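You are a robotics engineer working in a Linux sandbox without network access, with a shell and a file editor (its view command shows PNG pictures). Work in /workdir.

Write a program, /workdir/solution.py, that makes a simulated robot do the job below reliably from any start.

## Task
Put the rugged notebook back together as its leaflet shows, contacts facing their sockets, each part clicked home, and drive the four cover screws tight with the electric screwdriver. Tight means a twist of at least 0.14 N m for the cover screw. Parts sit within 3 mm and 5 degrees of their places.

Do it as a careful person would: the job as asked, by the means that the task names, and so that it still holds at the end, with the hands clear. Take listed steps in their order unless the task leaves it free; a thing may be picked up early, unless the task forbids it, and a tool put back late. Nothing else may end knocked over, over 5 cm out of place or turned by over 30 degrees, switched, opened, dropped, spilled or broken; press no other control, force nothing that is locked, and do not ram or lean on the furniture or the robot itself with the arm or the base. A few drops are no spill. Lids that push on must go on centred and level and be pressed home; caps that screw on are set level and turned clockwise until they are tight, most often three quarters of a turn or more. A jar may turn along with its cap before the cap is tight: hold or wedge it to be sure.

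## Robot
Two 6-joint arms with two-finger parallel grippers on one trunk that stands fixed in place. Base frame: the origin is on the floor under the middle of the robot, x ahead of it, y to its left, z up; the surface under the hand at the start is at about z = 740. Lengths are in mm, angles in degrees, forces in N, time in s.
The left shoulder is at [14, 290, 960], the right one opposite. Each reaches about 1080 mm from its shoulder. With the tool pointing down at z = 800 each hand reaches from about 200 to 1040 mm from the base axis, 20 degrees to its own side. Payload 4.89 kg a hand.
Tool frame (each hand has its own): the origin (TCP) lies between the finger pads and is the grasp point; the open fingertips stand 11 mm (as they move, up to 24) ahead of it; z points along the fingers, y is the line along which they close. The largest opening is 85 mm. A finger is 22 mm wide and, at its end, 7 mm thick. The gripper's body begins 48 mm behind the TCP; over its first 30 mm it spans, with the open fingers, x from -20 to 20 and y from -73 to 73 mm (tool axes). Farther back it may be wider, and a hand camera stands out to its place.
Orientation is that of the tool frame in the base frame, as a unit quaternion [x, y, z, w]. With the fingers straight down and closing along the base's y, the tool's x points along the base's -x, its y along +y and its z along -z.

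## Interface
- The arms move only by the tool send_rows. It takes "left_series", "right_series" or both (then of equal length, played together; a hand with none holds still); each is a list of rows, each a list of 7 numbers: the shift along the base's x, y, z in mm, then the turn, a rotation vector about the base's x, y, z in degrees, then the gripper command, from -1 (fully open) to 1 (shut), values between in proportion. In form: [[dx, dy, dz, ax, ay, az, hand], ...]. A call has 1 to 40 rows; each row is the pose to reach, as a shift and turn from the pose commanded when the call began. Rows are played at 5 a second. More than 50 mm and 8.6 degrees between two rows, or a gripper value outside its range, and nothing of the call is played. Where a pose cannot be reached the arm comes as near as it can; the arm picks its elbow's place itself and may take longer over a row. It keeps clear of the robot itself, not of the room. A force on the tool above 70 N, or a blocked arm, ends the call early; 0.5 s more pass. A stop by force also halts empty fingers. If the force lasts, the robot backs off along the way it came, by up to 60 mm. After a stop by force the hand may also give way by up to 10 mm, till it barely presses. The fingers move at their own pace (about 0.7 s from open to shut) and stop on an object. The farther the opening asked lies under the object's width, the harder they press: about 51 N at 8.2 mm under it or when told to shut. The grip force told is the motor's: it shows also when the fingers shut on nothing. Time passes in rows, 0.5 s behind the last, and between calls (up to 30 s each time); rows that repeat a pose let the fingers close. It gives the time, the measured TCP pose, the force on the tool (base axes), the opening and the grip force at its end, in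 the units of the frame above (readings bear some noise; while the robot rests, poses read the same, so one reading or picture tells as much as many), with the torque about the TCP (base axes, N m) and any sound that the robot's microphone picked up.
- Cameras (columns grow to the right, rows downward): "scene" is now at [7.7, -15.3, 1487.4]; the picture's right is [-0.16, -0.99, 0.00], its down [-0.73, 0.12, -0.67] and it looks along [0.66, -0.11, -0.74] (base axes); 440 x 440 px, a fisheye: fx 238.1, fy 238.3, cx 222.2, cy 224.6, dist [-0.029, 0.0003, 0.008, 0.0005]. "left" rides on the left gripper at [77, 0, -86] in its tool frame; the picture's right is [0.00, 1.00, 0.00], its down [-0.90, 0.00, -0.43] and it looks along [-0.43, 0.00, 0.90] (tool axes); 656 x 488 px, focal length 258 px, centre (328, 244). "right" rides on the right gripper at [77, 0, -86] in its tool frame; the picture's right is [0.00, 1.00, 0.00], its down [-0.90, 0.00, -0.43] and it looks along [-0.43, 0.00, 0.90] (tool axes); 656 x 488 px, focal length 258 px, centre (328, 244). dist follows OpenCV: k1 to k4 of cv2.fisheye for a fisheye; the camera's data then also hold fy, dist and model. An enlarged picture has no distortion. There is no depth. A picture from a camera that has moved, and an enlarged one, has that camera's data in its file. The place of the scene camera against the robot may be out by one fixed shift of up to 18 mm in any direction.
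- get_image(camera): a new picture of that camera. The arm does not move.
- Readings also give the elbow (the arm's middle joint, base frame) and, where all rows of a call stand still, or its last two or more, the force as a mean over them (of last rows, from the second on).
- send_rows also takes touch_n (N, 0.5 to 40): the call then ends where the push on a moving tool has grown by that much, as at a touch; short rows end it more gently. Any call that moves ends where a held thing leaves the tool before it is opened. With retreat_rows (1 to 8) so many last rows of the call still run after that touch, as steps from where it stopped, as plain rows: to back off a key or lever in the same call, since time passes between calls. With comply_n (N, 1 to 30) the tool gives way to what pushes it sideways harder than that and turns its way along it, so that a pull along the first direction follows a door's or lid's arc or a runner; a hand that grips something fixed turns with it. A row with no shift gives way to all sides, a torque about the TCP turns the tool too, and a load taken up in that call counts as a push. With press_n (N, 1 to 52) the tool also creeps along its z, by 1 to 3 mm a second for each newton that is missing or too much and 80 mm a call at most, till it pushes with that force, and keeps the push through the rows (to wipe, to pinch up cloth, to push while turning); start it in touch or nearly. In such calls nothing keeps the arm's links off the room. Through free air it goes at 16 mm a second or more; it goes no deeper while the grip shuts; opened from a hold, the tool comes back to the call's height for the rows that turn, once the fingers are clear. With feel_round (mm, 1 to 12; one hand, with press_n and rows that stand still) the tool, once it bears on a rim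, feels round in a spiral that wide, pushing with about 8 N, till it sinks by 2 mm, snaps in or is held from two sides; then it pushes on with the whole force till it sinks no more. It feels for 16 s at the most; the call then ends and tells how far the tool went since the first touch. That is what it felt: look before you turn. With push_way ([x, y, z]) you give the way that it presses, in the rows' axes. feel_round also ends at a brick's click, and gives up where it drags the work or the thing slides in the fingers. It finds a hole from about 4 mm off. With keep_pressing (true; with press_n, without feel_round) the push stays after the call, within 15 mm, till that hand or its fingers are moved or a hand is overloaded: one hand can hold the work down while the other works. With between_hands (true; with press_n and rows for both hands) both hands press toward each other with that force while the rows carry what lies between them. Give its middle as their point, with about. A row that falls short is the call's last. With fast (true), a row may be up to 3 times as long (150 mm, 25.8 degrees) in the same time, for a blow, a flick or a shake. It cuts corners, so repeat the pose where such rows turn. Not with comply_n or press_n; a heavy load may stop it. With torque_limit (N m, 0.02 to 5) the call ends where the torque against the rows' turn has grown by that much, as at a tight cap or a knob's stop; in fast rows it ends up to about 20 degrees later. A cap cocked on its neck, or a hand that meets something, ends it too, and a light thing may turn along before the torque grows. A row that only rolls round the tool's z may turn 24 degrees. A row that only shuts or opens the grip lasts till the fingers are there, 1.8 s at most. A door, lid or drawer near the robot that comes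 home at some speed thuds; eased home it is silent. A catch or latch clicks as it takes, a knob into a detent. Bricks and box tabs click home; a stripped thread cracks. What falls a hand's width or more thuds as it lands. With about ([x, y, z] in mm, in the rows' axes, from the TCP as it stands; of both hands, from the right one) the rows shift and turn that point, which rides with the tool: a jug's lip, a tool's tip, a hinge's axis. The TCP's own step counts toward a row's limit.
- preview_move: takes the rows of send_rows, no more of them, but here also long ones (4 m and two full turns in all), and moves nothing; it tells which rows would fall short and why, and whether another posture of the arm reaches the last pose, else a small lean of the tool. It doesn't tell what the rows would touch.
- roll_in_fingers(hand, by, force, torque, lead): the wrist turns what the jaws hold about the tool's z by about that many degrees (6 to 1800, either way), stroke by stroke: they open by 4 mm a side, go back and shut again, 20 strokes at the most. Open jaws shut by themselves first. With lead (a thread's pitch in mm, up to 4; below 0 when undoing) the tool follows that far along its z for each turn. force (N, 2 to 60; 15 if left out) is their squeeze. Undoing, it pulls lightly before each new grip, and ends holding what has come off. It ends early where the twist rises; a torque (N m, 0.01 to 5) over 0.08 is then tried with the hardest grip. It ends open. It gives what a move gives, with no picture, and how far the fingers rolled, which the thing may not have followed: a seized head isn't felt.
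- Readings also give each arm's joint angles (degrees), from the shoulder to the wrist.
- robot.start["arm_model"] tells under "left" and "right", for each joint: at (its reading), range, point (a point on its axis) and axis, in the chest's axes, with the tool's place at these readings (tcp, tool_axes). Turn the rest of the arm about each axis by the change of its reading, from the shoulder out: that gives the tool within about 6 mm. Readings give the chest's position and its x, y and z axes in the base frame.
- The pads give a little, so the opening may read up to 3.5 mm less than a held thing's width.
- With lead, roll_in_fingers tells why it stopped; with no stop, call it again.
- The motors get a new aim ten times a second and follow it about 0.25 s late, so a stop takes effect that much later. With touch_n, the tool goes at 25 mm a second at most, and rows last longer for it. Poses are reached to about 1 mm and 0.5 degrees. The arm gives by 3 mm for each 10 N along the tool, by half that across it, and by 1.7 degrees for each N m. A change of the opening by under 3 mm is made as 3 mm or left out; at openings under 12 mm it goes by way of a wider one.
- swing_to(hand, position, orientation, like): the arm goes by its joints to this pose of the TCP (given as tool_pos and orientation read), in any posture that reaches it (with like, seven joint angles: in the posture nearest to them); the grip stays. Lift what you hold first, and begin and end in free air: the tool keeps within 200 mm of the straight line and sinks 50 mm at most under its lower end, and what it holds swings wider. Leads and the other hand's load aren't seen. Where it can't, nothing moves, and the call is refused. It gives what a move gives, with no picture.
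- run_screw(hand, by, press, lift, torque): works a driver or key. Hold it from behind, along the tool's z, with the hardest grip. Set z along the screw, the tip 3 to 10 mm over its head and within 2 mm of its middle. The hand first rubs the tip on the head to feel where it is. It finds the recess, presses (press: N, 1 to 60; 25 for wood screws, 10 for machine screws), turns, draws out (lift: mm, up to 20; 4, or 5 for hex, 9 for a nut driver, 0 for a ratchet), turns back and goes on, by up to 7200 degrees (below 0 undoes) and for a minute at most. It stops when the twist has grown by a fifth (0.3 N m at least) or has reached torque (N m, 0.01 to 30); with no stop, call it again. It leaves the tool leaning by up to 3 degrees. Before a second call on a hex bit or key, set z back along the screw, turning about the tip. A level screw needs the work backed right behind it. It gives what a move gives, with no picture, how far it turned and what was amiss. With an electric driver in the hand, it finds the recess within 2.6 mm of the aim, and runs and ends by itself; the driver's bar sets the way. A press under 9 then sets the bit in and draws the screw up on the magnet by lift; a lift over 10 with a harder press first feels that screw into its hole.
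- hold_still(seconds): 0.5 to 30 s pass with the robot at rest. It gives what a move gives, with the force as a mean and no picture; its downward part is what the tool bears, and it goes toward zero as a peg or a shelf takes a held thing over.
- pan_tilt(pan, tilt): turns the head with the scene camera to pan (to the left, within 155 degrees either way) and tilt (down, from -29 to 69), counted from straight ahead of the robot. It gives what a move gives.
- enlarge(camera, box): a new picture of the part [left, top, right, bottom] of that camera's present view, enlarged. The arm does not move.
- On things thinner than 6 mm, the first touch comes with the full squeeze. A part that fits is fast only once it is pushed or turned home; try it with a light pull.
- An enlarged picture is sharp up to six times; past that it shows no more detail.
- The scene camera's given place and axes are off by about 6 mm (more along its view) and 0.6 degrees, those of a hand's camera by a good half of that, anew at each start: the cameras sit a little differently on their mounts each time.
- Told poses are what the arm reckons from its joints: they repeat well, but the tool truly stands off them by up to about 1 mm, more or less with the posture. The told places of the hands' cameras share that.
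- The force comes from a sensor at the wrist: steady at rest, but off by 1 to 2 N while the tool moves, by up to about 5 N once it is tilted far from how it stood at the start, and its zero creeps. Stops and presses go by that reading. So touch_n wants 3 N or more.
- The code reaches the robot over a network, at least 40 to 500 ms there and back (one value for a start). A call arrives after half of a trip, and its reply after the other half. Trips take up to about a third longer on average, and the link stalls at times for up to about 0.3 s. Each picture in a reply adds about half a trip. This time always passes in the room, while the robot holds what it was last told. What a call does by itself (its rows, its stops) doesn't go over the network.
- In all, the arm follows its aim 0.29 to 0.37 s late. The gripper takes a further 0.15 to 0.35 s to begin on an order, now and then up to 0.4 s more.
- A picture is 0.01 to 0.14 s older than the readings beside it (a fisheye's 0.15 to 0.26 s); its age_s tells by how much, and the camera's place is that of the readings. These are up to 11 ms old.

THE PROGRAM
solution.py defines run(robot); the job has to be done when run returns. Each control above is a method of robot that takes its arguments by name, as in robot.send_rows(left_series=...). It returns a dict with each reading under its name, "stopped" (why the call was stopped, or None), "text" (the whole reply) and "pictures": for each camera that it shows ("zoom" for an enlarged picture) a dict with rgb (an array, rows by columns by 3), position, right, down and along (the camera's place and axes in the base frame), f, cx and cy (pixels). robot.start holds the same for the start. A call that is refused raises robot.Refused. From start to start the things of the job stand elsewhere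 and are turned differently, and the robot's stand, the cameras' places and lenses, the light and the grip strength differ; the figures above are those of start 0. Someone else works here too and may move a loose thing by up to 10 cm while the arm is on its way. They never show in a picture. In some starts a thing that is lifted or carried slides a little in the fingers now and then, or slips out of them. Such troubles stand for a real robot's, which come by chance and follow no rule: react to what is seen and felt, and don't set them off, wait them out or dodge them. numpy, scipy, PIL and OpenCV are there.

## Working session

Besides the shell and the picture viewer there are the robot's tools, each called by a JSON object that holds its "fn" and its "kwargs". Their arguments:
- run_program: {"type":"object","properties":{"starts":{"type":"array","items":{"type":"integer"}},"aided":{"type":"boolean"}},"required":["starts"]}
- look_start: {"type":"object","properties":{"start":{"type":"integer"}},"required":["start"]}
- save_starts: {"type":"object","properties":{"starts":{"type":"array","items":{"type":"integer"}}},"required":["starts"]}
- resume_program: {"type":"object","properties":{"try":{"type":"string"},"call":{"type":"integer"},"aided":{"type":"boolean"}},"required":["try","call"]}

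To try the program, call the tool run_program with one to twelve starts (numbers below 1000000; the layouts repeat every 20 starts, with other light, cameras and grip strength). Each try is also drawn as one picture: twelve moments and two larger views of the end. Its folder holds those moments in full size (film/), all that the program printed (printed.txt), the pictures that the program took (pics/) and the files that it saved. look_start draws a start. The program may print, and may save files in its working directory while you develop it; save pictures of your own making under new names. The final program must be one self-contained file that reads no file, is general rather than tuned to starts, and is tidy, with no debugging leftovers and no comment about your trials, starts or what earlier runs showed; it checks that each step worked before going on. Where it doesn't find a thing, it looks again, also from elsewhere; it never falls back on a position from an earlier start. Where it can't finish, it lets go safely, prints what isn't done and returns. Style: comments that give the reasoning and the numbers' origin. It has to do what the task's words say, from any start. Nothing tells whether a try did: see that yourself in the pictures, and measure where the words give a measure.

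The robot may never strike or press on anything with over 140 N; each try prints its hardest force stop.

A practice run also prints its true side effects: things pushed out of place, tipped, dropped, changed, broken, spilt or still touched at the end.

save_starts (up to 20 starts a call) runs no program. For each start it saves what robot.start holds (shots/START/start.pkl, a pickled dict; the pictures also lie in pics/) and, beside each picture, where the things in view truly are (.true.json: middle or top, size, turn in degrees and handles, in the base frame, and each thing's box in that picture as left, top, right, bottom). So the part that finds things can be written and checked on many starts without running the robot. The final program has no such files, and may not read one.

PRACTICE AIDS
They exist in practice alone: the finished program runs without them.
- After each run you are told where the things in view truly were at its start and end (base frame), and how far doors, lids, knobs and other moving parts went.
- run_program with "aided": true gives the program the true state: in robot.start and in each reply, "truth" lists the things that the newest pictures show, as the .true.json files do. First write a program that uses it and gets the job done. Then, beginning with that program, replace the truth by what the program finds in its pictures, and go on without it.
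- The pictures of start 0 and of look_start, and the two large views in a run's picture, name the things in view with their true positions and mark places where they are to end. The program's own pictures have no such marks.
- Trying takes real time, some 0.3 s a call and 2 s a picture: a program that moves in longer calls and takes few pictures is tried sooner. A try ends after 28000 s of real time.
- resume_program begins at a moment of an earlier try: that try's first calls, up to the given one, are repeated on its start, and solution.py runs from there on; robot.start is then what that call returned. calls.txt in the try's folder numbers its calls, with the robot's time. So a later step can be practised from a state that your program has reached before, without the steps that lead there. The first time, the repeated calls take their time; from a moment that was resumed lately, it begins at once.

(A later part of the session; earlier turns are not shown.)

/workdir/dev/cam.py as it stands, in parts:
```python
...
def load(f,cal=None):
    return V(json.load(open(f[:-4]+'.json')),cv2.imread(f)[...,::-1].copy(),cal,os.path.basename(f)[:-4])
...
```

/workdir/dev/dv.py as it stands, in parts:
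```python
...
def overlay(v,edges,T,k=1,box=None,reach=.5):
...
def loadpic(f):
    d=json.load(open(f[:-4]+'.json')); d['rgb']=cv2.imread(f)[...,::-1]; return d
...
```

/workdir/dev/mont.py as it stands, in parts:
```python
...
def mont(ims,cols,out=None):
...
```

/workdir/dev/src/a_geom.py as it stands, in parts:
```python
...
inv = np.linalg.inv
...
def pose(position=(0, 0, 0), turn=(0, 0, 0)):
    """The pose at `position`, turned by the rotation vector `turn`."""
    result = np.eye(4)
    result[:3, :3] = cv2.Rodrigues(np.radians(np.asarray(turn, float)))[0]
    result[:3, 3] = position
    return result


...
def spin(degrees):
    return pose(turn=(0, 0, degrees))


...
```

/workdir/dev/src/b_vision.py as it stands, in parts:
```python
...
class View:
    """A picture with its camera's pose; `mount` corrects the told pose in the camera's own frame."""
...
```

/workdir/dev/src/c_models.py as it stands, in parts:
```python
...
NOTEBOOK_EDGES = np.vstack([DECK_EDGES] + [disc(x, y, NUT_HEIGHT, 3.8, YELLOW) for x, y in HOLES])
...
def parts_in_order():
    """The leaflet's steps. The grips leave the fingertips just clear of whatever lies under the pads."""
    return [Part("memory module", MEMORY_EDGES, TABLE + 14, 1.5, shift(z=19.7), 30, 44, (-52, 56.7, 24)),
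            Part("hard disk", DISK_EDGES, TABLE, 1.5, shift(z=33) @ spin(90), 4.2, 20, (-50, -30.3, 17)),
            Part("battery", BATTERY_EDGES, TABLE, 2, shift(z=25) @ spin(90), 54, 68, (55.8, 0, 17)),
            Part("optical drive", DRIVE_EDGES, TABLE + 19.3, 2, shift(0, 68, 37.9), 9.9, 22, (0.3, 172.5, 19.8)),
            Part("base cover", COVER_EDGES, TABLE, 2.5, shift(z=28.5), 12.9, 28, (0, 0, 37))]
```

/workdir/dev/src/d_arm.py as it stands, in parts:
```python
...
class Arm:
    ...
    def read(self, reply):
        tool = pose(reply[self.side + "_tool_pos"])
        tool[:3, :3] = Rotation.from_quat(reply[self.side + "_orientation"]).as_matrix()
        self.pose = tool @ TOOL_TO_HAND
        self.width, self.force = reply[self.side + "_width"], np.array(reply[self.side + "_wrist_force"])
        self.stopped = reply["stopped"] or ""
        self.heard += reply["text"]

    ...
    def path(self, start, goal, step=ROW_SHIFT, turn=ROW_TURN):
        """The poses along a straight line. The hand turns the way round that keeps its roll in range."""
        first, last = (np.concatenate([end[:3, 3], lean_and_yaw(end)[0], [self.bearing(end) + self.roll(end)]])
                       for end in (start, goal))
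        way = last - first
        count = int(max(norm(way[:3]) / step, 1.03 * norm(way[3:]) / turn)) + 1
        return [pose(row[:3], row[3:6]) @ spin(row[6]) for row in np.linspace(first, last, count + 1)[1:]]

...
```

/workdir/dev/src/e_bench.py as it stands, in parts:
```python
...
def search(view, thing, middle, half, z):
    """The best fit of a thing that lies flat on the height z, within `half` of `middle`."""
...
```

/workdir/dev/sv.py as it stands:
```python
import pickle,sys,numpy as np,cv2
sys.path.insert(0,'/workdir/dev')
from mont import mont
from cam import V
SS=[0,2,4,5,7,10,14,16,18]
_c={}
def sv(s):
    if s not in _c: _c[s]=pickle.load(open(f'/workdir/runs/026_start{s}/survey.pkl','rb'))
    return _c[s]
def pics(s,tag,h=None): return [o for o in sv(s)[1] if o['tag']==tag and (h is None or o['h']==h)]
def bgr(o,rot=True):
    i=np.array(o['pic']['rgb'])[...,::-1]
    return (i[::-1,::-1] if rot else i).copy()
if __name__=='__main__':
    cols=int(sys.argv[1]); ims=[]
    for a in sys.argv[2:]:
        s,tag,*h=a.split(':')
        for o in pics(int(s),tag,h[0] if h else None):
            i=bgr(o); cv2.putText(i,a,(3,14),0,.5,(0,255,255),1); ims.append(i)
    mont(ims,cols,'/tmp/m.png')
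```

View /workdir/runs/030_start8/film.png

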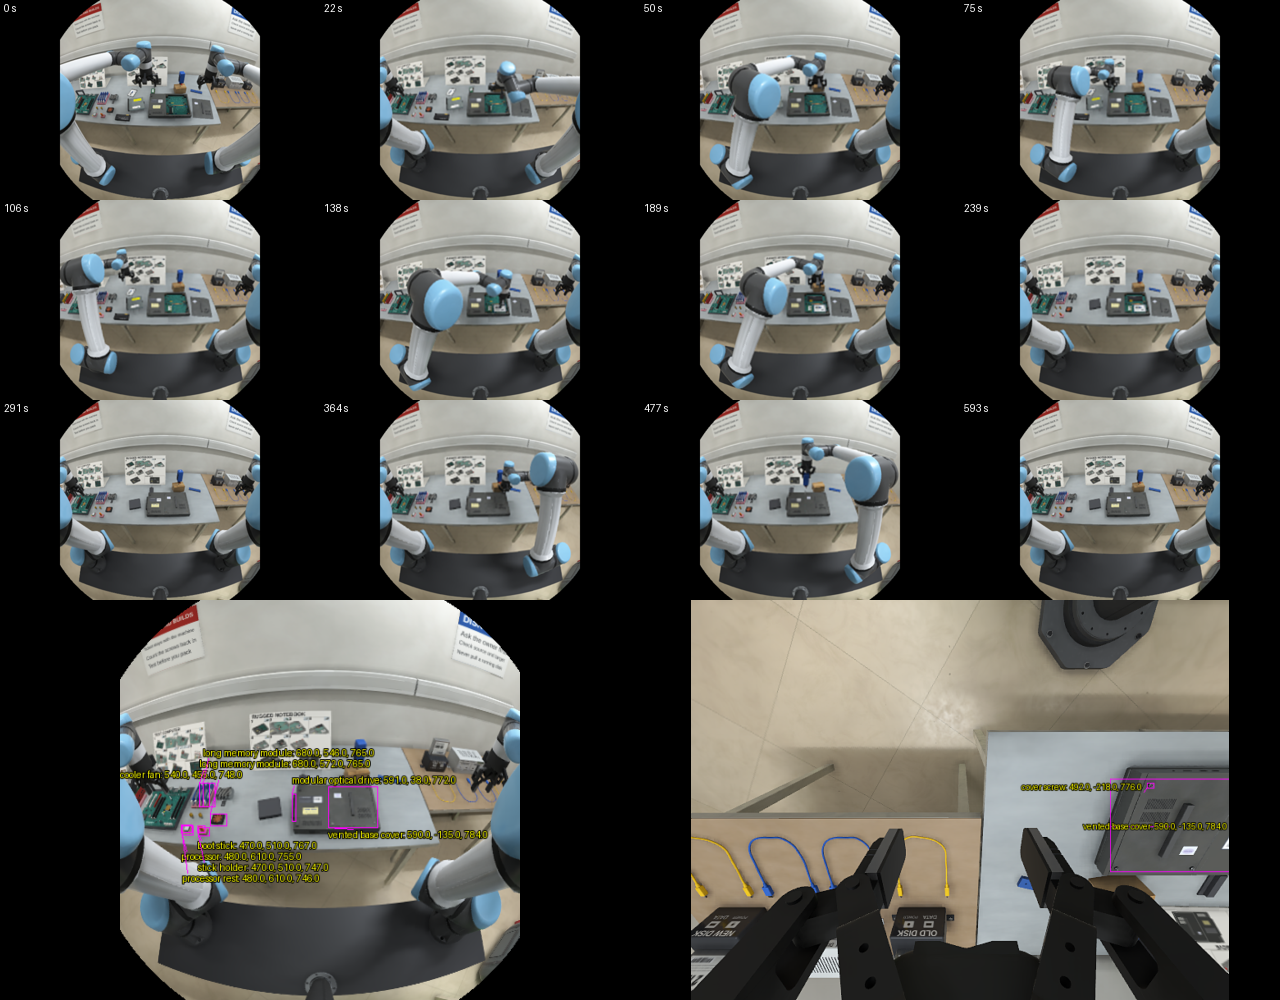

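```bash
cd /workdir; sed -n '/^===== 1/,/^===== 6/p' runs/030_start8/log.txt | grep -v "^#[0-9]* t[0-9]* [lr] r[0-9]*  \[.*w [0-9.]*  $" | sed 's/\(enlarge [a-z]*\) \[[^]]*\].*/\1/; s/stopped in row/S/; s/(.* hand): the force on the tool.*/touch/' | grep -v enlarge | cut -c1-150; grep mounts runs/030_start8/log.txt
```

```text
===== 1 fitting the memory module call 37
    search memory module -> Fit(776.8 94.4 754.0 0.0 -0.4 1.9 s0.98 v1.00) 0.2s
    seen_in_survey memory module -> ([774.3 82.6 754.0 0.0 -0.4 1.9]) 1.9s
    search memory module -> Fit(774.9 78.5 753.6 0.0 0.1 1.3 s1.00 v1.00) 0.1s
    settle_pose memory module -> Fit(774.9 78.5 753.3 0.0 0.1 1.3 s1.00 v1.00) 0.0s
    locate memory module@774.9 78.5 753.3 0.0 0.1 1.3 ->  2.0s
    choose -> (left,[0.0 0.0 19.7 0.0 0.0 0.0]) 0.0s
    settle_pose memory module@774.9 78.5 753.3 0.0 0.1 1.3 -> Fit(774.9 78.6 753.3 0.0 0.1 1.3 s1.00 v1.00) 0.0s
      fit pick Fit(774.9 78.8 753.3 0.0 0.1 1.3 s1.00 v1.00) d -0.0 0.1 -0.0 -0.0 0.0 -0.0
#45 t75 l r10 {'touch_n': 4.0} [774.8 79.0 772.7 0.3 0.3 1.4] F [0.5, 0.0, -0.6] w 44.5  
      fit true_grip Fit(538.1 -77.3 832.0 1.4 0.0 0.1 s0.89 v1.00) d 0.2 0.4 0.2 1.1 -0.6 0.1
    true_grip left memory module@774.9 78.6 753.3 0.0 0.1 1.3 -> [-0.3 0.0 19.4 -0.7 0.8 -0.0] 0.0s
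      fit check_notebook Fit(590.1 -134.9 739.3 -0.1 0.1 0.1 s0.48 v1.00) d 0.2 -0.0 -0.1 -0.0 0.0 -0.0
    check_notebook left -> [590.1 -134.9 739.3 -0.1 0.1 0.1] 0.0s
#52 t86 l r12 {'touch_n': 4.0} [538.1 -78.1 784.0 -0.7 0.7 0.0] F [0.4, 0.4, 0.1] w 29.9 S 10 touch
#53 t89 l r8 {'press_n': 12, 'comply_n': 2} [538.4 -78.0 783.6 -1.4 0.7 -0.1] F [-0.3, 0.7, 12.4] w 29.9  
#54 t91 l r8 {'press_n': 25, 'comply_n': 3} [538.4 -78.0 783.5 -1.5 0.5 0.0] F [-0.8, 2.7, 24.5] w 29.9  
#55 t94 l r8 {'press_n': 38, 'comply_n': 3} [538.0 -77.6 782.3 -1.7 0.3 -0.1] F [-2.1, 3.8, 38.0] w 29.9  ['heard: snap']
      fit check_seated Fit(538.0 -77.9 763.2 -0.0 -0.2 0.0 s1.00 v1.00) d 0.1 0.3 -0.1 0.1 -0.4 -0.1
===== 2 fitting the hard disk call 60
    search hard disk -> Fit(758.7 300.9 740.5 0.3 -0.3 73.3 s0.81 v1.00) 0.4s
    seen_in_survey hard disk -> ([756.2 289.2 740.5 0.3 -0.3 73.3]) 3.2s
    search hard disk -> Fit(760.6 282.2 739.7 -0.0 0.0 73.0 s0.84 v1.00) 0.1s
    settle_pose hard disk -> Fit(760.7 282.2 739.5 -0.0 0.0 73.0 s0.84 v1.00) 0.0s
    locate hard disk@760.7 282.2 739.5 -0.0 0.0 73.0 ->  3.4s
    choose -> (left,[0.0 0.0 33.0 0.0 0.0 -90.0]) 0.0s
    settle_pose hard disk@760.7 282.2 739.5 -0.0 0.0 73.0 -> Fit(760.6 282.1 739.4 0.0 0.0 73.0 s0.77 v1.00) 0.0s
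      fit pick Fit(760.6 282.0 739.3 -0.0 -0.0 72.9 s0.69 v1.00) d -0.1 0.0 -0.1 -0.0 0.0 -0.0
#67 t114 l r10 {'touch_n': 4.0} [760.9 281.9 772.3 -0.0 -0.2 -17.0] F [0.5, -0.8, -0.9] w 20.0  
      fit true_grip Fit(539.4 -165.3 831.1 -0.8 -0.1 -89.8 s0.55 v1.00) d -0.1 -0.5 -1.1 0.4 0.1 0.1
      fit true_grip Fit(539.5 -166.3 829.8 1.9 0.4 -90.1 s0.52 v1.00) d 1.0 -0.4 -2.3 -0.2 -2.2 -0.2
      fit true_grip Fit(539.4 -165.3 831.1 -0.8 -0.1 -89.8 s0.55 v1.00) d -0.2 -0.5 -1.1 0.4 5.1 0.0
      fit true_grip Fit(539.5 -166.3 829.7 1.9 0.5 -90.1 s0.52 v1.00) d 0.8 -0.4 1.5 -0.2 2.7 -0.2
      fit true_grip Fit(539.4 -166.3 829.8 2.0 0.2 -89.9 s0.51 v1.00) d 0.7 -0.4 1.7 0.1 -2.1 -0.1
      fit true_grip Fit(539.4 -165.3 831.1 -0.8 -0.1 -89.8 s0.55 v1.00) d 0.1 -0.5 2.9 0.4 5.1 0.0
      fit true_grip Fit(539.5 -166.3 829.7 1.8 0.5 -90.1 s0.52 v1.00) d 0.8 -0.4 5.5 -0.2 2.7 -0.2
      fit true_grip Fit(539.4 -168.1 826.6 7.9 0.0 -89.6 s0.42 v1.00) d 2.4 -0.5 2.6 0.2 3.8 0.2
      fit true_grip Fit(539.4 -165.3 831.1 -0.8 -0.1 -89.8 s0.55 v1.00) d 0.5 -0.5 6.8 0.4 5.1 0.0
    true_grip left hard disk@760.6 282.1 739.4 0.0 0.0 73.0 -> [0.4 -0.4 34.1 -0.4 0.3 -90.0] 0.1s
      fit check_notebook Fit(589.7 -134.6 739.1 -0.1 0.2 0.0 s0.76 v0.40) d -0.2 0.3 -0.3 0.0 0.0 -0.1
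    check_notebook left -> [589.7 -134.6 739.1 -0.1 0.2 0.0] 0.0s
#74 t126 l r12 {'touch_n': 4.0} [540.9 -165.7 796.3 -0.3 0.2 -90.2] F [-0.2, -0.4, 0.6] w 3.9 S 9 touch
#75 t128 l r8 {'press_n': 12, 'comply_n': 2} [540.2 -166.2 790.7 -0.4 0.6 -90.2] F [-1.9, 0.8, 10.7] w 3.9  
#76 t131 l r8 {'press_n': 25, 'comply_n': 3} [540.2 -166.6 790.6 -0.4 0.2 -90.2] F [-2.9, 1.2, 24.6] w 3.9  
#77 t133 l r8 {'press_n': 38, 'comply_n': 3} [539.9 -166.4 789.5 -0.5 0.2 -90.1] F [-3.8, 1.5, 34.3] w 3.9  ['heard: snap']
      fit check_seated Fit(539.9 -165.9 756.3 0.4 0.2 0.0 s0.68 v1.00) d -0.1 -0.7 -0.3 0.5 0.0 -0.1
===== 3 fitting the battery call 82
    search battery -> Fit(459.2 329.1 740.9 0.0 -0.4 179.1 s0.81 v1.00) 0.2s
    search battery -> Fit(570.5 -120.8 739.7 -0.0 0.1 -176.5 s0.46 v1.00) 0.2s
    search battery -> Fit(458.1 328.8 741.5 0.3 -0.5 179.1 s0.88 v1.00) 0.2s
    search battery -> Fit(555.4 -575.4 739.9 -0.1 0.3 -179.1 s0.45 v1.00) 0.2s
    search battery -> Fit(948.0 48.8 738.8 0.6 0.8 -88.8 s0.51 v1.00) 0.2s
    seen_in_survey battery -> ([455.6 317.0 741.5 0.3 -0.5 179.1],[456.7 317.3 740.9 0.0 -0.4 179.1],[945.5 37.0 738.8 0.6 0.8 -88.8]) 1.7s
    search battery -> Fit(465.1 313.2 739.0 -0.0 0.0 178.3 s0.96 v1.00) 0.1s
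    settle_pose battery -> Fit(465.2 313.2 738.7 -0.0 0.0 178.3 s0.96 v1.00) 0.0s
    locate battery@465.2 313.2 738.7 -0.0 0.0 178.3 ->  1.8s
    choose -> (left,[0.0 0.0 25.0 0.0 0.0 -90.0]) 0.0s
    settle_pose battery@465.2 313.2 738.7 -0.0 0.0 178.3 -> Fit(465.0 313.3 739.0 -0.1 -0.1 178.3 s0.96 v1.00) 0.0s
      fit pick Fit(465.0 313.5 739.0 -0.2 -0.1 178.3 s0.96 v1.00) d 0.1 -0.1 -0.1 0.1 0.0 0.0
#89 t156 l r10 {'touch_n': 4.0} [465.2 313.7 763.6 -0.3 -0.3 88.4] F [0.5, 0.6, -0.3] w 68.4  
      fit true_grip Fit(645.7 -136.1 831.4 0.4 0.1 -90.1 s0.75 v1.00) d 1.3 -0.2 0.0 0.3 0.3 0.1
      fit true_grip Fit(645.8 -134.6 831.8 -0.1 0.2 -90.0 s0.76 v1.00) d -0.2 -0.2 0.4 0.3 -5.2 0.1
      fit true_grip Fit(645.7 -136.1 831.4 0.4 0.1 -90.0 s0.75 v1.00) d 1.3 -0.2 -0.1 0.3 5.3 0.1
      fit true_grip Fit(645.7 -136.1 831.4 0.4 0.1 -90.0 s0.75 v1.00) d 1.3 -0.2 4.0 0.3 0.3 0.1
      fit true_grip Fit(645.7 -134.6 831.8 -0.1 0.1 -90.0 s0.77 v1.00) d -0.6 -0.2 4.3 0.3 -5.2 0.1
      fit true_grip Fit(645.7 -136.1 831.4 0.4 0.1 -90.0 s0.75 v1.00) d 1.7 -0.2 3.9 0.3 5.3 0.1
      fit true_grip Fit(645.7 -136.1 831.4 0.4 0.1 -90.0 s0.75 v1.00) d 1.3 -0.2 8.0 0.3 0.3 0.1
      fit true_grip Fit(645.7 -134.6 831.8 -0.1 0.1 -90.0 s0.77 v1.00) d -0.9 -0.2 8.3 0.3 -5.2 0.1
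      fit true_grip Fit(645.7 -136.1 831.4 0.4 0.1 -90.0 s0.75 v1.00) d 2.0 -0.2 7.9 0.3 5.3 0.1
    true_grip left battery@465.0 313.3 739.0 -0.1 -0.1 178.3 -> [0.3 -0.5 24.3 0.4 0.4 -90.2] 0.1s
      fit check_notebook Fit(589.9 -135.1 739.2 -0.1 0.1 0.1 s0.66 v0.56) d -0.0 -0.2 -0.1 0.0 -0.0 0.0
    check_notebook left -> [589.9 -135.1 739.2 -0.1 0.1 0.1] 0.0s
#97 t173 l r12 {'touch_n': 4.0} [646.3 -136.3 787.3 0.2 0.5 -90.0] F [-0.6, 0.1, -3.4] w 54.1 S 8 touch
#98 t176 l r8 {'press_n': 12, 'comply_n': 2} [646.3 -136.6 781.8 0.3 0.3 -90.0] F [-1.2, -0.2, 7.7] w 54.1  
#99 t178 l r8 {'press_n': 25, 'comply_n': 3} [646.3 -136.7 781.7 0.2 0.2 -89.8] F [-1.6, 0.0, 22.8] w 54.1  
#100 t180 l r8 {'press_n': 38, 'comply_n': 3} [645.9 -136.6 780.4 0.3 0.2 -89.9] F [-0.9, 1.4, 35.2] w 54.1  ['heard: snap']
      fit check_seated Fit(645.9 -135.8 756.1 -0.4 0.1 0.0 s0.92 v1.00) d 0.1 -1.1 -0.1 -0.2 -0.0 -0.1
===== 4 fitting the optical drive call 105
    search optical drive -> Fit(598.0 232.0 759.9 -0.0 -0.5 12.8 s0.82 v1.00) 0.3s
    search optical drive -> Fit(534.2 -174.0 759.2 0.1 0.0 90.8 s0.52 v1.00) 0.3s
    search optical drive -> Fit(636.0 606.1 759.3 -0.4 0.3 1.0 s0.47 v1.00) 0.3s
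    seen_in_survey optical drive -> ([595.5 220.2 759.9 -0.0 -0.5 12.8],[531.6 -185.7 759.2 0.1 0.0 90.8]) 2.6s
    search optical drive -> Fit(600.3 213.9 759.1 0.0 0.1 12.3 s0.91 v1.00) 0.2s
    settle_pose optical drive -> Fit(600.3 213.9 759.1 0.0 0.2 12.3 s0.91 v1.00) 0.0s
    locate optical drive@600.3 213.9 759.1 0.0 0.2 12.3 ->  2.8s
    choose -> (left,[0.0 68.0 37.9 0.0 0.0 0.0]) 0.0s
    settle_pose optical drive@600.3 213.9 759.1 0.0 0.2 12.3 -> Fit(600.4 214.0 758.8 0.1 0.1 12.3 s0.76 v1.00) 0.0s
      fit pick Fit(600.3 214.5 758.8 -0.3 0.1 12.4 s0.86 v1.00) d 0.0 0.5 0.0 -0.3 0.0 0.0
#111 t202 l r10 {'touch_n': 4.0} [586.3 280.5 796.8 0.4 -0.1 12.3] F [-0.6, 1.1, -0.4] w 22.1  
      fit true_grip Fit(589.7 244.8 803.5 -0.4 -0.5 0.1 s0.74 v1.00) d -0.0 0.4 -1.2 -0.6 0.0 -0.0
      fit true_grip Fit(589.7 244.8 803.5 -0.4 -0.5 0.1 s0.74 v1.00) d 0.1 0.4 -1.2 -0.6 -4.9 -0.1
      fit true_grip Fit(588.1 244.6 805.0 -0.2 -4.6 0.1 s0.47 v1.00) d -1.5 0.2 0.5 -0.3 0.9 -0.0
      fit true_grip Fit(589.7 244.8 803.4 -0.5 -0.5 0.1 s0.74 v1.00) d -0.0 0.4 2.7 -0.6 0.0 -0.0
      fit true_grip Fit(591.8 244.6 799.2 -0.2 5.5 0.0 s0.44 v1.00) d 2.2 0.2 -1.3 -0.3 1.1 -0.1
      fit true_grip Fit(589.7 244.8 803.4 -0.5 -0.5 0.1 s0.74 v1.00) d 0.2 0.4 2.7 -0.6 5.0 -0.0
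      fit true_grip Fit(590.3 244.2 798.9 1.4 -0.5 0.2 s0.38 v1.00) d 0.5 -0.2 2.1 1.3 0.1 0.1
      fit true_grip Fit(592.3 244.4 797.9 0.7 7.1 0.2 s0.43 v1.00) d 2.4 0.0 1.4 0.6 2.6 0.1
      fit true_grip Fit(589.7 244.8 803.3 -0.5 -0.6 0.1 s0.74 v1.00) d 0.5 0.4 6.6 -0.6 5.0 -0.0
    true_grip left optical drive@600.4 214.0 758.8 0.1 0.1 12.3 -> [0.4 67.6 39.2 0.9 -0.3 -0.0] 0.1s
      fit check_notebook Fit(589.9 -134.9 739.4 -0.1 0.1 0.1 s0.00 v0.00) d 0.0 0.0 0.0 -0.0 -0.0 0.0
    check_notebook left -> [589.9 -134.9 739.4 -0.1 0.1 0.1] 0.0s
#118 t215 l r31 {'touch_n': 10} [590.9 126.9 797.6 0.9 -0.1 0.1] F [-0.2, 0.1, -1.9] w 9.9  
#124 t227 l r22 {'touch_n': 8} [583.8 124.0 786.4 0.1 0.2 0.2] F [0.4, 1.7, -0.1] w 0.0 S 21 touch
#125 t229 l r8 {'press_n': 25, 'push_way': [0.001688779932316637, -0.999995495984402, 0.002481135475996834]} [584.1 122.9 786.7 0.7 0.2 0.3] F [-1.7, 
      fit check_seated Fit(592.8 36.9 760.6 0.2 0.3 0.1 s0.22 v1.00) d 2.9 -0.8 1.9 0.4 0.2 0.0
===== 5 fitting the base cover call 129
    search base cover -> Fit(575.3 -363.8 741.2 -0.5 -0.4 -6.8 s0.67 v1.00) 0.3s
    seen_in_survey base cover -> ([572.8 -375.6 741.2 -0.5 -0.4 -6.8]) 2.2s
    search base cover -> Fit(571.9 -366.5 740.9 -0.0 0.0 -7.4 s0.92 v1.00) 0.2s
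    settle_pose base cover -> Fit(571.9 -366.5 741.1 -0.0 0.1 -7.4 s0.93 v1.00) 0.0s
    locate base cover@571.9 -366.5 741.1 -0.0 0.1 -7.4 ->  2.4s
    choose -> (right,[0.0 0.0 28.5 0.0 0.0 0.0]) 0.0s
    settle_pose base cover@571.9 -366.5 741.1 -0.0 0.1 -7.4 -> Fit(571.8 -366.5 741.0 0.1 -0.0 -7.4 s0.83 v1.00) 0.0s
      fit pick Fit(571.5 -366.4 741.2 0.1 -0.1 -7.3 s0.79 v1.00) d -0.3 0.1 0.1 0.1 -0.0 0.1
#137 t249 r r10 {'touch_n': 4.0} [572.1 -367.0 769.4 -0.1 -0.1 -7.2] F [0.0, 0.4, 0.3] w 28.1  
      fit true_grip Fit(591.6 -135.7 832.1 -0.3 -0.0 -0.3 s0.60 v1.00) d 0.0 -0.3 0.1 -0.1 -0.0 -0.3
      fit true_grip Fit(592.6 -135.0 832.6 -0.7 4.8 -0.5 s0.23 v0.93) d 0.9 0.4 0.6 -0.5 -0.2 -0.5
      fit true_grip Fit(590.1 -136.2 831.9 0.6 -4.4 0.5 s0.26 v1.00) d -1.5 -0.8 -0.0 0.9 0.6 0.5
      fit true_grip Fit(591.7 -135.8 832.1 -0.3 0.0 -0.3 s0.58 v1.00) d 0.1 -0.4 4.1 -0.0 0.0 -0.3
      fit true_grip Fit(592.6 -134.1 831.1 -1.4 5.7 0.1 s0.27 v0.93) d 0.7 1.3 3.2 -1.2 0.7 0.1
      fit true_grip Fit(590.8 -136.5 831.5 0.6 -3.7 0.0 s0.28 v1.00) d -0.5 -1.1 3.6 0.9 1.3 -0.0
      fit true_grip Fit(593.0 -136.0 826.7 0.3 2.0 0.4 s0.24 v1.00) d 1.4 -0.6 2.7 0.5 2.0 0.4
      fit true_grip Fit(594.3 -136.1 825.0 -0.8 5.1 -0.3 s0.29 v1.00) d 2.6 -0.7 1.2 -0.6 0.1 -0.3
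      fit true_grip Fit(591.9 -137.9 824.2 1.1 -4.4 0.6 s0.20 v1.00) d 0.3 -2.5 0.2 1.3 0.6 0.5
    true_grip right base cover@571.8 -366.5 741.0 0.1 -0.0 -7.4 -> [0.4 -0.1 28.3 -0.1 -0.1 0.1] 0.1s
      fit check_notebook Fit(591.6 -134.9 739.4 -0.1 0.1 -0.1 s0.15 v0.91) d 1.7 -0.1 0.1 0.0 -0.0 -0.2
    check_notebook right -> [589.9 -134.9 739.4 -0.1 0.1 0.1] 0.0s
#145 t261 r r12 {'touch_n': 4.0} [591.1 -134.4 807.8 -0.2 0.1 -0.0] F [0.2, -0.1, -0.9] w 12.7 S 9 touch
#146 t264 r r8 {'press_n': 12, 'comply_n': 2} [591.6 -134.4 807.4 -0.1 -0.1 0.0] F [0.9, -0.7, 9.7] w 12.7  
#147 t266 r r8 {'press_n': 25, 'comply_n': 3} [592.0 -134.4 807.3 -0.1 -0.1 0.0] F [-2.3, 0.0, 23.5] w 12.7  
#148 t269 r r8 {'press_n': 38, 'comply_n': 3} [591.2 -134.7 806.3 -0.1 -0.2 0.1] F [-0.9, -1.1, 35.4] w 12.7  ['heard: snap']
      fit check_seated Fit(590.8 -134.3 777.2 0.0 -0.2 -0.1 s0.95 v1.00) d 0.9 0.5 0.9 0.2 -0.3 -0.2
===== 6 setting screw 1 in its hole call 152
===== 10 driving the screws and putting the screwdriver back call 261
    search screwdriver@782.7 -180.0 965.2 0.1 -0.3 12.2 -> Fit(782.7 -179.8 966.0 0.1 -0.3 11.4 s0.89 v1.00) 0.1s
    settle_pose screwdriver@782.7 -180.0 965.2 0.1 -0.3 12.2 -> Fit(782.6 -179.8 966.1 0.1 -0.3 11.4 s0.89 v1.00) 0.0s
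    locate screwdriver@782.6 -179.8 966.1 0.1 -0.3 11.4 ->  0.2s
    choose -> (right,[0.0 0.0 -26.0 0.0 0.0 0.0]) 0.0s
      fit take_driver Fit(782.5 -179.6 967.2 0.0 -0.4 11.4 s0.89 v1.00) d -0.1 0.1 1.1 -0.0 -0.1 -0.0
#267 t438 r r10 {'touch_n': 4.0} [783.0 -179.7 941.4 -0.1 -0.4 11.5] F [-0.2, 0.3, 1.1] w 70.5  
      fit true_grip Fit(782.5 -179.7 941.3 -0.0 -0.3 11.5 s0.93 v1.00) d -0.6 0.1 -0.2 0.1 0.0 0.0
    true_grip right screwdriver@782.6 -179.8 966.1 0.1 -0.3 11.4 -> [0.6 -0.1 -25.8 -0.1 -0.0 -0.0] 0.0s
      fit true_grip Fit(688.6 -51.2 1016.2 0.2 -0.1 0.1 s0.93 v1.00) d -0.2 0.1 0.3 -0.0 -0.1 -0.0
    true_grip right screwdriver@782.6 -179.8 966.1 0.1 -0.3 11.4 -> [0.8 -0.2 -26.1 -0.0 0.1 0.0] 0.0s
#275 t477 r run_screw {'by': 7200, 'press': 12, 'lift': 4} [689.3 -53.4 976.7 0.3 0.1 1.8] F [-0.2, 0.0, -4.4] w 42.1 the twist has grown ['heard: cli
      fit true_grip Fit(688.4 -217.3 1016.2 -0.1 0.1 0.2 s0.90 v1.00) d 0.2 0.5 0.3 0.2 0.0 0.1
    true_grip right screwdriver@782.6 -179.8 966.1 0.1 -0.3 11.4 -> [0.6 -0.6 -26.4 -0.2 0.1 -0.1] 0.0s
#281 t506 r run_screw {'by': 7200, 'press': 12, 'lift': 4} [687.9 -216.1 976.7 -0.6 -0.4 1.8] F [0.5, -0.3, -4.9] w 42.1 the twist has grown ['heard: 
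      fit true_grip Fit(492.3 -52.6 1015.4 -0.3 0.2 0.1 s0.93 v1.00) d -0.2 -0.3 -0.1 -0.1 0.0 -0.0
    true_grip right screwdriver@782.6 -179.8 966.1 0.1 -0.3 11.4 -> [0.7 -0.3 -26.3 -0.1 0.1 -0.0] 0.0s
#287 t540 r run_screw {'by': 7200, 'press': 12, 'lift': 4} [491.6 -52.1 976.6 -0.1 -0.3 1.8] F [0.3, -0.4, -5.1] w 42.1 the twist has grown ['heard: c
      fit true_grip Fit(492.8 -218.7 1015.8 0.1 0.1 0.3 s0.91 v1.00) d 0.1 0.2 -0.2 0.1 -0.0 -0.0
    true_grip right screwdriver@782.6 -179.8 966.1 0.1 -0.3 11.4 -> [0.6 -0.5 -26.1 -0.2 0.1 -0.0] 0.0s
#293 t574 r run_screw {'by': 7200, 'press': 12, 'lift': 4} [491.2 -217.4 976.6 -0.3 -0.6 1.9] F [0.6, -0.6, -5.5] w 42.1 the twist has grown ['heard: 
    search tool block@783.5 -179.6 740.0 0.0 0.0 11.4 -> Fit(784.9 -179.4 739.9 -0.1 -0.1 -168.4 s0.57 v1.00) 0.1s
      fit true_grip Fit(786.1 -180.0 1019.5 -0.2 0.2 11.2 s0.94 v1.00) d 0.4 0.2 0.0 -0.1 0.1 -0.1
    true_grip right screwdriver@782.6 -179.8 966.1 0.1 -0.3 11.4 -> [0.2 -0.7 -26.1 -0.1 -0.0 0.1] 0.0s
#300 t586 r r21 {'touch_n': 6} [785.6 -180.1 941.2 -0.1 0.3 11.4] F [-2.1, -0.2, 0.5] w 42.1  
END t 592.7 cpu 24.561170212
mounts [ 0.43  2.54 -0.91 -0.11 -0.03  0.  ] [-1.41  1.41 -1.93  0.23 -0.15  0.39] N 589.9 -134.9 739.4 -0.1 0.1 0.1
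```

```bash
cd /workdir; cat > dev/rv.py <<'E'
exec(open('/workdir/dev/dv.py').read())
import re
for f in sorted(glob.glob('/workdir/dev/src/[d-z]_*.py')): exec(compile(open(f).read(),f,'exec'))
def T6(v):
    v=[float(x) for x in (v.split() if isinstance(v,str) else v)]; return pose(v[:3],(v[3],v[4],0))@spin(v[5])
class Run:
    def __init__(s,name):
        s.d='/workdir/runs/'+name; s.L=open(s.d+'/log.txt').read().split('\n')
        st=sorted(glob.glob(s.d+'/state*.pkl'),key=lambda f:int(re.findall(r'state(\d+)',f)[0]))
        s.st=pickle.load(open(st[-1],'rb')); s.mount=dict(zip(('left','right'),s.st['mounts'])); s.N=s.st['things']['notebook']
        s.calls={int(l.split()[0][1:]):(i,l) for i,l in enumerate(s.L) if l.startswith('#')}
    def view(s,n):
        h=s.calls[n][1].split()[3]; f=glob.glob(f'{s.d}/pics/{n+1:03d}_*.png')[0]
        return View(loadpic(f),s.mount.get(h,np.eye(4)))
    def hand(s,n):
        h=s.calls[n][1].split()[3][0]
        for k in range(n,0,-1):
            l=s.calls[k][1]
            if l.split()[2]==h: return T6(re.search(r' \[([-\d. ]+)\] F',l).group(1))
    def before(s,pat):
        "call numbers of the last picture before each line that matches"
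        out=[];n=None;step=None
        for l in s.L:
            if l.startswith('====='): step=int(l.split()[1])
            if l.startswith('#') and ' enlarge ' in l: n=int(l.split()[0][1:])
            if re.search(pat,l) and (not out or out[-1][0]!=n): out.append((n,step,l))
        return out
PARTS=parts_in_order()
def flip(im): return im[::-1,::-1].copy()
E
cat > /tmp/a.py <<'E'
exec(open('/workdir/dev/rv.py').read())
r=Run('030_start8'); ims=[]
for n,step,l in r.before(r'^    true_grip')[:5]:
    p=PARTS[step-1]; g=T6(re.search(r'-> \[(.*)\]',l).group(1))
    ims.append(flip(overlay(r.view(n),p.edges,r.hand(n)@inv(g))))
n=r.before('fit check_notebook')[4][0]; ims.append(flip(overlay(r.view(n),NOTEBOOK_EDGES,r.N)))
mont(ims,3,'/tmp/m.png')
E
python3 /tmp/a.py
```

```text
Traceback (most recent call last):
  File "/tmp/a.py", line 5, in <module>
    ims.append(flip(overlay(r.view(n),p.edges,r.hand(n)@inv(g))))
                            ~~~~~~^^^
  File "<string>", line 13, in view
IndexError: list index out of range
```

View /tmp/m.png

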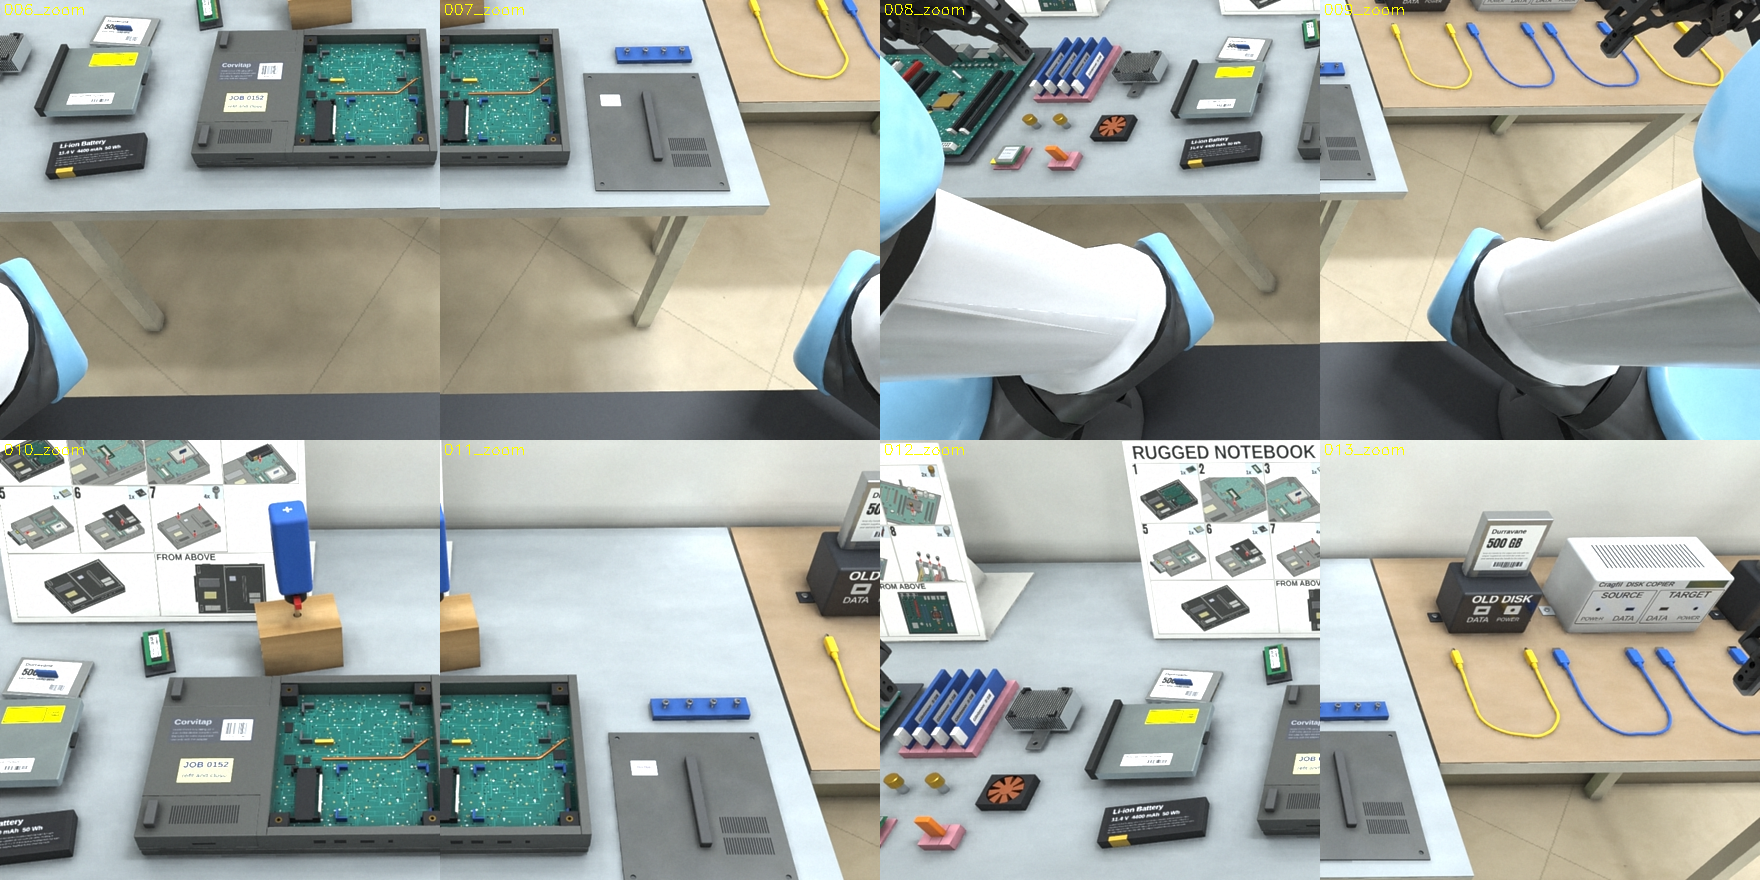

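```bash
cd /workdir; ls runs/030_start8/pics/*.png | wc -l; grep -c "enlarge\|get_image" runs/030_start8/log.txt; ls runs/030_start8/pics/*.png | xargs -n1 basename | tr '\n' ' ' | cut -c1-500; echo; grep "enlarge\|get_image" runs/030_start8/log.txt | cut -d' ' -f1 | head -32 | tr '\n' ' '; sed -n '48,54p' runs/030_start8/calls.txt | cut -c1-150
```

```text
100
97
000_left.png 000_right.png 000_scene.png 005_scene.png 006_zoom.png 007_zoom.png 008_zoom.png 009_zoom.png 010_zoom.png 011_zoom.png 012_zoom.png 013_zoom.png 016_zoom.png 018_zoom.png 021_zoom.png 023_zoom.png 026_zoom.png 030_zoom.png 032_zoom.png 035_zoom.png 037_zoom.png 040_zoom.png 044_zoom.png 045_zoom.png 049_zoom.png 053_zoom.png 061_zoom.png 062_zoom.png 074_zoom.png 077_zoom.png 080_zoom.png 088_zoom.png 089_zoom.png 101_zoom.png 104_zoom.png 107_zoom.png 116_zoom.png 117_zoom.png 129

#4 #5 #6 #7 #8 #9 #10 #11 #12 #14 #16 #18 #20 #22 #25 #27 #29 #31 #33 #36 #37 #40 #43 #49 #50 #60 #62 #65 #71 #72 #82 #84 48 81.8 s send_rows
49 82.0 s enlarge
50 82.2 s enlarge
51 83.7 s send_rows
52 86.3 s send_rows
53 88.7 s send_rows
54 91.1 s send_rows
```

```bash
cd /workdir; python3 - <<'E'
p='dev/rv.py'; s=open(p).read()
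s=s.replace("""f=glob.glob(f'{s.d}/pics/{n+1:03d}_*.png')[0]""","""f=s.files[n]""")
s=s.replace("""    def view(s,n):""","""        fs=sorted([f for f in glob.glob(s.d+'/pics/*.png') if not os.path.basename(f).startswith('000')],key=lambda f:int(os.path.basename(f).split('_')[0]))
        ns=[n for n,(i,l) in s.calls.items() if l.split()[2] in('enlarge','get_image')]
        s.files=dict(zip(ns[::-1],fs[::-1]))
    def view(s,n):""")
open(p,'w').write(s)
E
python3 /tmp/a.py
```

```text
(no output)
```

View /tmp/m.png

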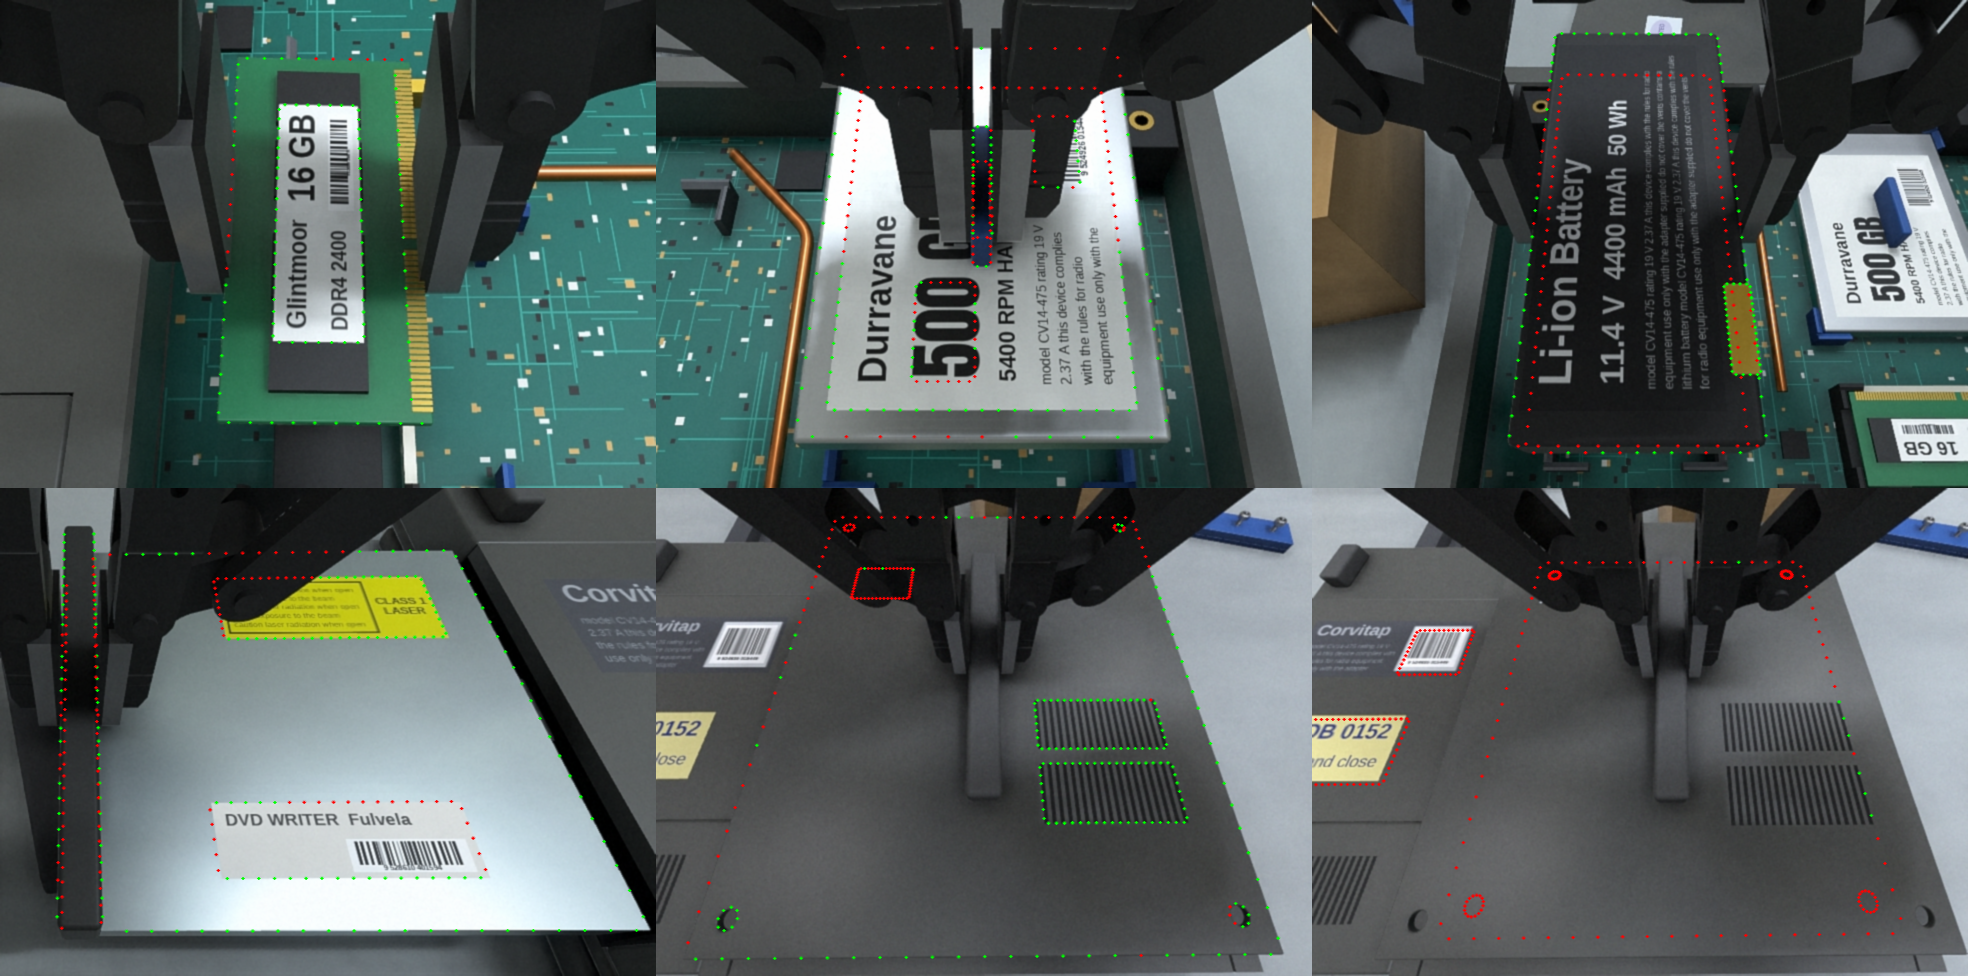

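```bash
cd /workdir; sed -n '/^===== 6/,/^===== 7/p' runs/030_start8/log.txt | sed 's/\(enlarge [a-z]*\) \[[^]]*\].*/\1/; s/stopped in row/S/; s/(.* hand): the force on the tool.*/touch/' | cut -c1-130 | grep -v "fit screw_on_stand.*s0.[0-2]" | tail -42; cat > /tmp/a.py <<'E'
exec(open('/workdir/dev/rv.py').read())
r=Run('030_start8'); a=[i for i,l in enumerate(r.L) if l.startswith('===== 6')][0]; b=[i for i,l in enumerate(r.L) if l.startswith('===== 8')][0]
ns=[n for n,(i,l) in r.calls.items() if a<i<b and 'enlarge right' in l]
ims=[]
for n in ns:
    im=flip(cv2.imread(r.files[n])); cv2.putText(im,str(n),(3,20),0,.8,(0,255,255),2); ims.append(cv2.resize(im,None,fx=.7,fy=.7,interpolation=cv2.INTER_AREA))
mont(ims,4,'/tmp/m.png')
E
python3 /tmp/a.py
```

```text
      fit screw_on_stand Fit(793.8 -310.7 746.2 -0.0 0.0 0.0 s1.00 v1.00) d 0.3 0.4 -0.0 -0.0 0.0 0.0
    choose -> (right,[0.0 0.0 31.2 0.0 0.0 0.0]) 0.0s
#177 t300 r r2  [769.2 -397.7 832.2 -0.2 -0.1 -0.1] F [0.3, 0.3, 0.7] w 20.3  
#178 t301 r r2  [769.7 -397.9 803.5 -0.2 -0.1 -0.1] F [0.4, 0.6, 0.9] w 20.3  
#179 t301 enlarge right
!!!!! TROUBLE setting screw 1 in its hole the screw no longer stands where it was seen
===== 6 setting screw 1 in its hole call 179
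#180 t304 r r1  [770.1 -397.0 831.3 -0.2 -0.1 -0.1] F [0.3, 0.5, 0.6] w 85.3  
#181 t305 r r3  [796.1 -354.1 884.7 -0.2 -0.1 -0.1] F [0.1, -0.2, 0.7] w 85.3  
#182 t305 enlarge right
    search screw stand@782.3 -354.0 737.7 5.6 -1.8 165.4 -> Fit(783.3 -354.0 740.6 0.0 -0.0 163.5 s0.60 v1.00) 0.1s
    settle_pose screw stand@782.3 -354.0 737.7 5.6 -1.8 165.4 -> Fit(781.6 -353.7 740.3 1.4 -1.8 164.1 s0.68 v1.00) 0.0s
#183 t305 enlarge right
    search screw stand@782.3 -354.0 737.7 5.6 -1.8 165.4 -> Fit(783.0 -353.9 740.3 0.0 -0.0 163.4 s0.60 v1.00) 0.1s
    settle_pose screw stand@782.3 -354.0 737.7 5.6 -1.8 165.4 -> Fit(785.2 -354.7 737.4 -5.8 -19.1 163.4 s0.88 v1.00) 0.0s
    locate screw stand@785.2 -354.7 737.4 -5.8 -19.1 163.4 ->  0.2s
      fit screw_on_stand Fit(769.4 -397.2 741.2 -0.0 -0.0 -0.0 s1.00 v1.00) d -1.7 0.2 0.0 -0.0 -0.0 -0.0
      fit screw_on_stand Fit(778.1 -367.9 741.2 -0.0 -0.0 -0.0 s1.00 v1.00) d -1.5 0.8 -0.0 -0.0 -0.0 -0.0
      fit screw_on_stand Fit(786.5 -338.9 741.1 -0.0 -0.0 -0.0 s1.00 v1.00) d -1.6 1.0 0.0 -0.0 -0.0 -0.0
      fit screw_on_stand Fit(795.5 -309.5 741.1 -0.0 -0.0 -0.0 s1.00 v1.00) d -1.2 1.6 0.0 -0.0 -0.0 -0.0
    choose -> (right,[0.0 0.0 31.2 0.0 0.0 0.0]) 0.0s
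#184 t308 r r2  [769.2 -396.8 831.5 -0.1 0.0 -0.1] F [0.4, 0.1, 0.5] w 20.0  
#185 t309 r r2  [769.3 -396.9 807.6 -0.1 0.0 -0.1] F [0.8, -0.2, 0.9] w 20.0  
#186 t309 enlarge right
      fit screw_on_stand Fit(770.5 -396.3 741.3 -0.0 -0.0 -0.0 s1.00 v1.00) d 1.1 0.9 0.1 -0.0 -0.0 -0.0
#187 t310 r r2  [770.3 -395.9 787.6 -0.1 0.0 -0.1] F [0.5, -0.2, 0.7] w 20.0  
#188 t313 r r10 {'touch_n': 4.0} [770.1 -396.1 774.0 -0.1 0.0 -0.1] F [0.8, 0.2, 1.5] w 20.0 S 10 touch
#189 t314 r r1  [770.1 -396.1 774.0 -0.1 0.0 -0.1] F [0.6, 0.2, 0.7] w 20.0  
#190 t316 r r4  [770.1 -396.1 774.3 -0.1 0.0 -0.1] F [0.7, 0.5, 0.7] w 8.8  
#191 t318 r r3  [770.3 -395.7 790.4 -0.1 0.0 -0.1] F [0.6, -0.1, 0.6] w 8.8  
#192 t319 r r2  [770.5 -395.9 831.7 -0.1 0.0 -0.1] F [0.0, 0.1, 0.3] w 8.8  
#193 t321 r r5  [633.1 -396.5 832.2 -0.1 -0.1 -0.1] F [0.7, 0.0, 0.9] w 8.8  
#194 t324 r r12  [632.6 -50.8 831.5 -0.1 0.0 -0.1] F [0.4, -0.3, 0.6] w 8.8  
#195 t325 r r3  [687.5 -51.7 832.1 -0.1 0.0 -0.1] F [-0.1, -0.3, 0.4] w 8.8  
#196 t325 enlarge right
#197 t327 r r2  [687.5 -51.3 817.7 -0.1 0.0 -0.1] F [0.6, -0.6, 0.8] w 8.8  
#198 t330 r r19 {'touch_n': 3} [687.6 -51.4 810.3 -0.3 0.3 0.3] F [0.3, -0.2, 1.1] w 8.8 S 11 touch
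#199 t336 r r8 {'press_n': 8, 'feel_round': 4} [689.7 -52.0 804.5 0.3 -0.1 0.3] F [0.4, 0.3, 2.1] w 8.8 S 8 (right hand): it sank 
#200 t338 r r4  [689.7 -51.9 804.5 0.3 -0.1 0.3] F [0.1, 0.1, 1.1] w 20.3  
#201 t339 r r2  [689.6 -52.1 849.1 0.3 -0.1 0.3] F [0.1, -0.4, 0.2] w 20.3  
#202 t339 enlarge right
===== 7 setting screw 2 in its hole call 202
```

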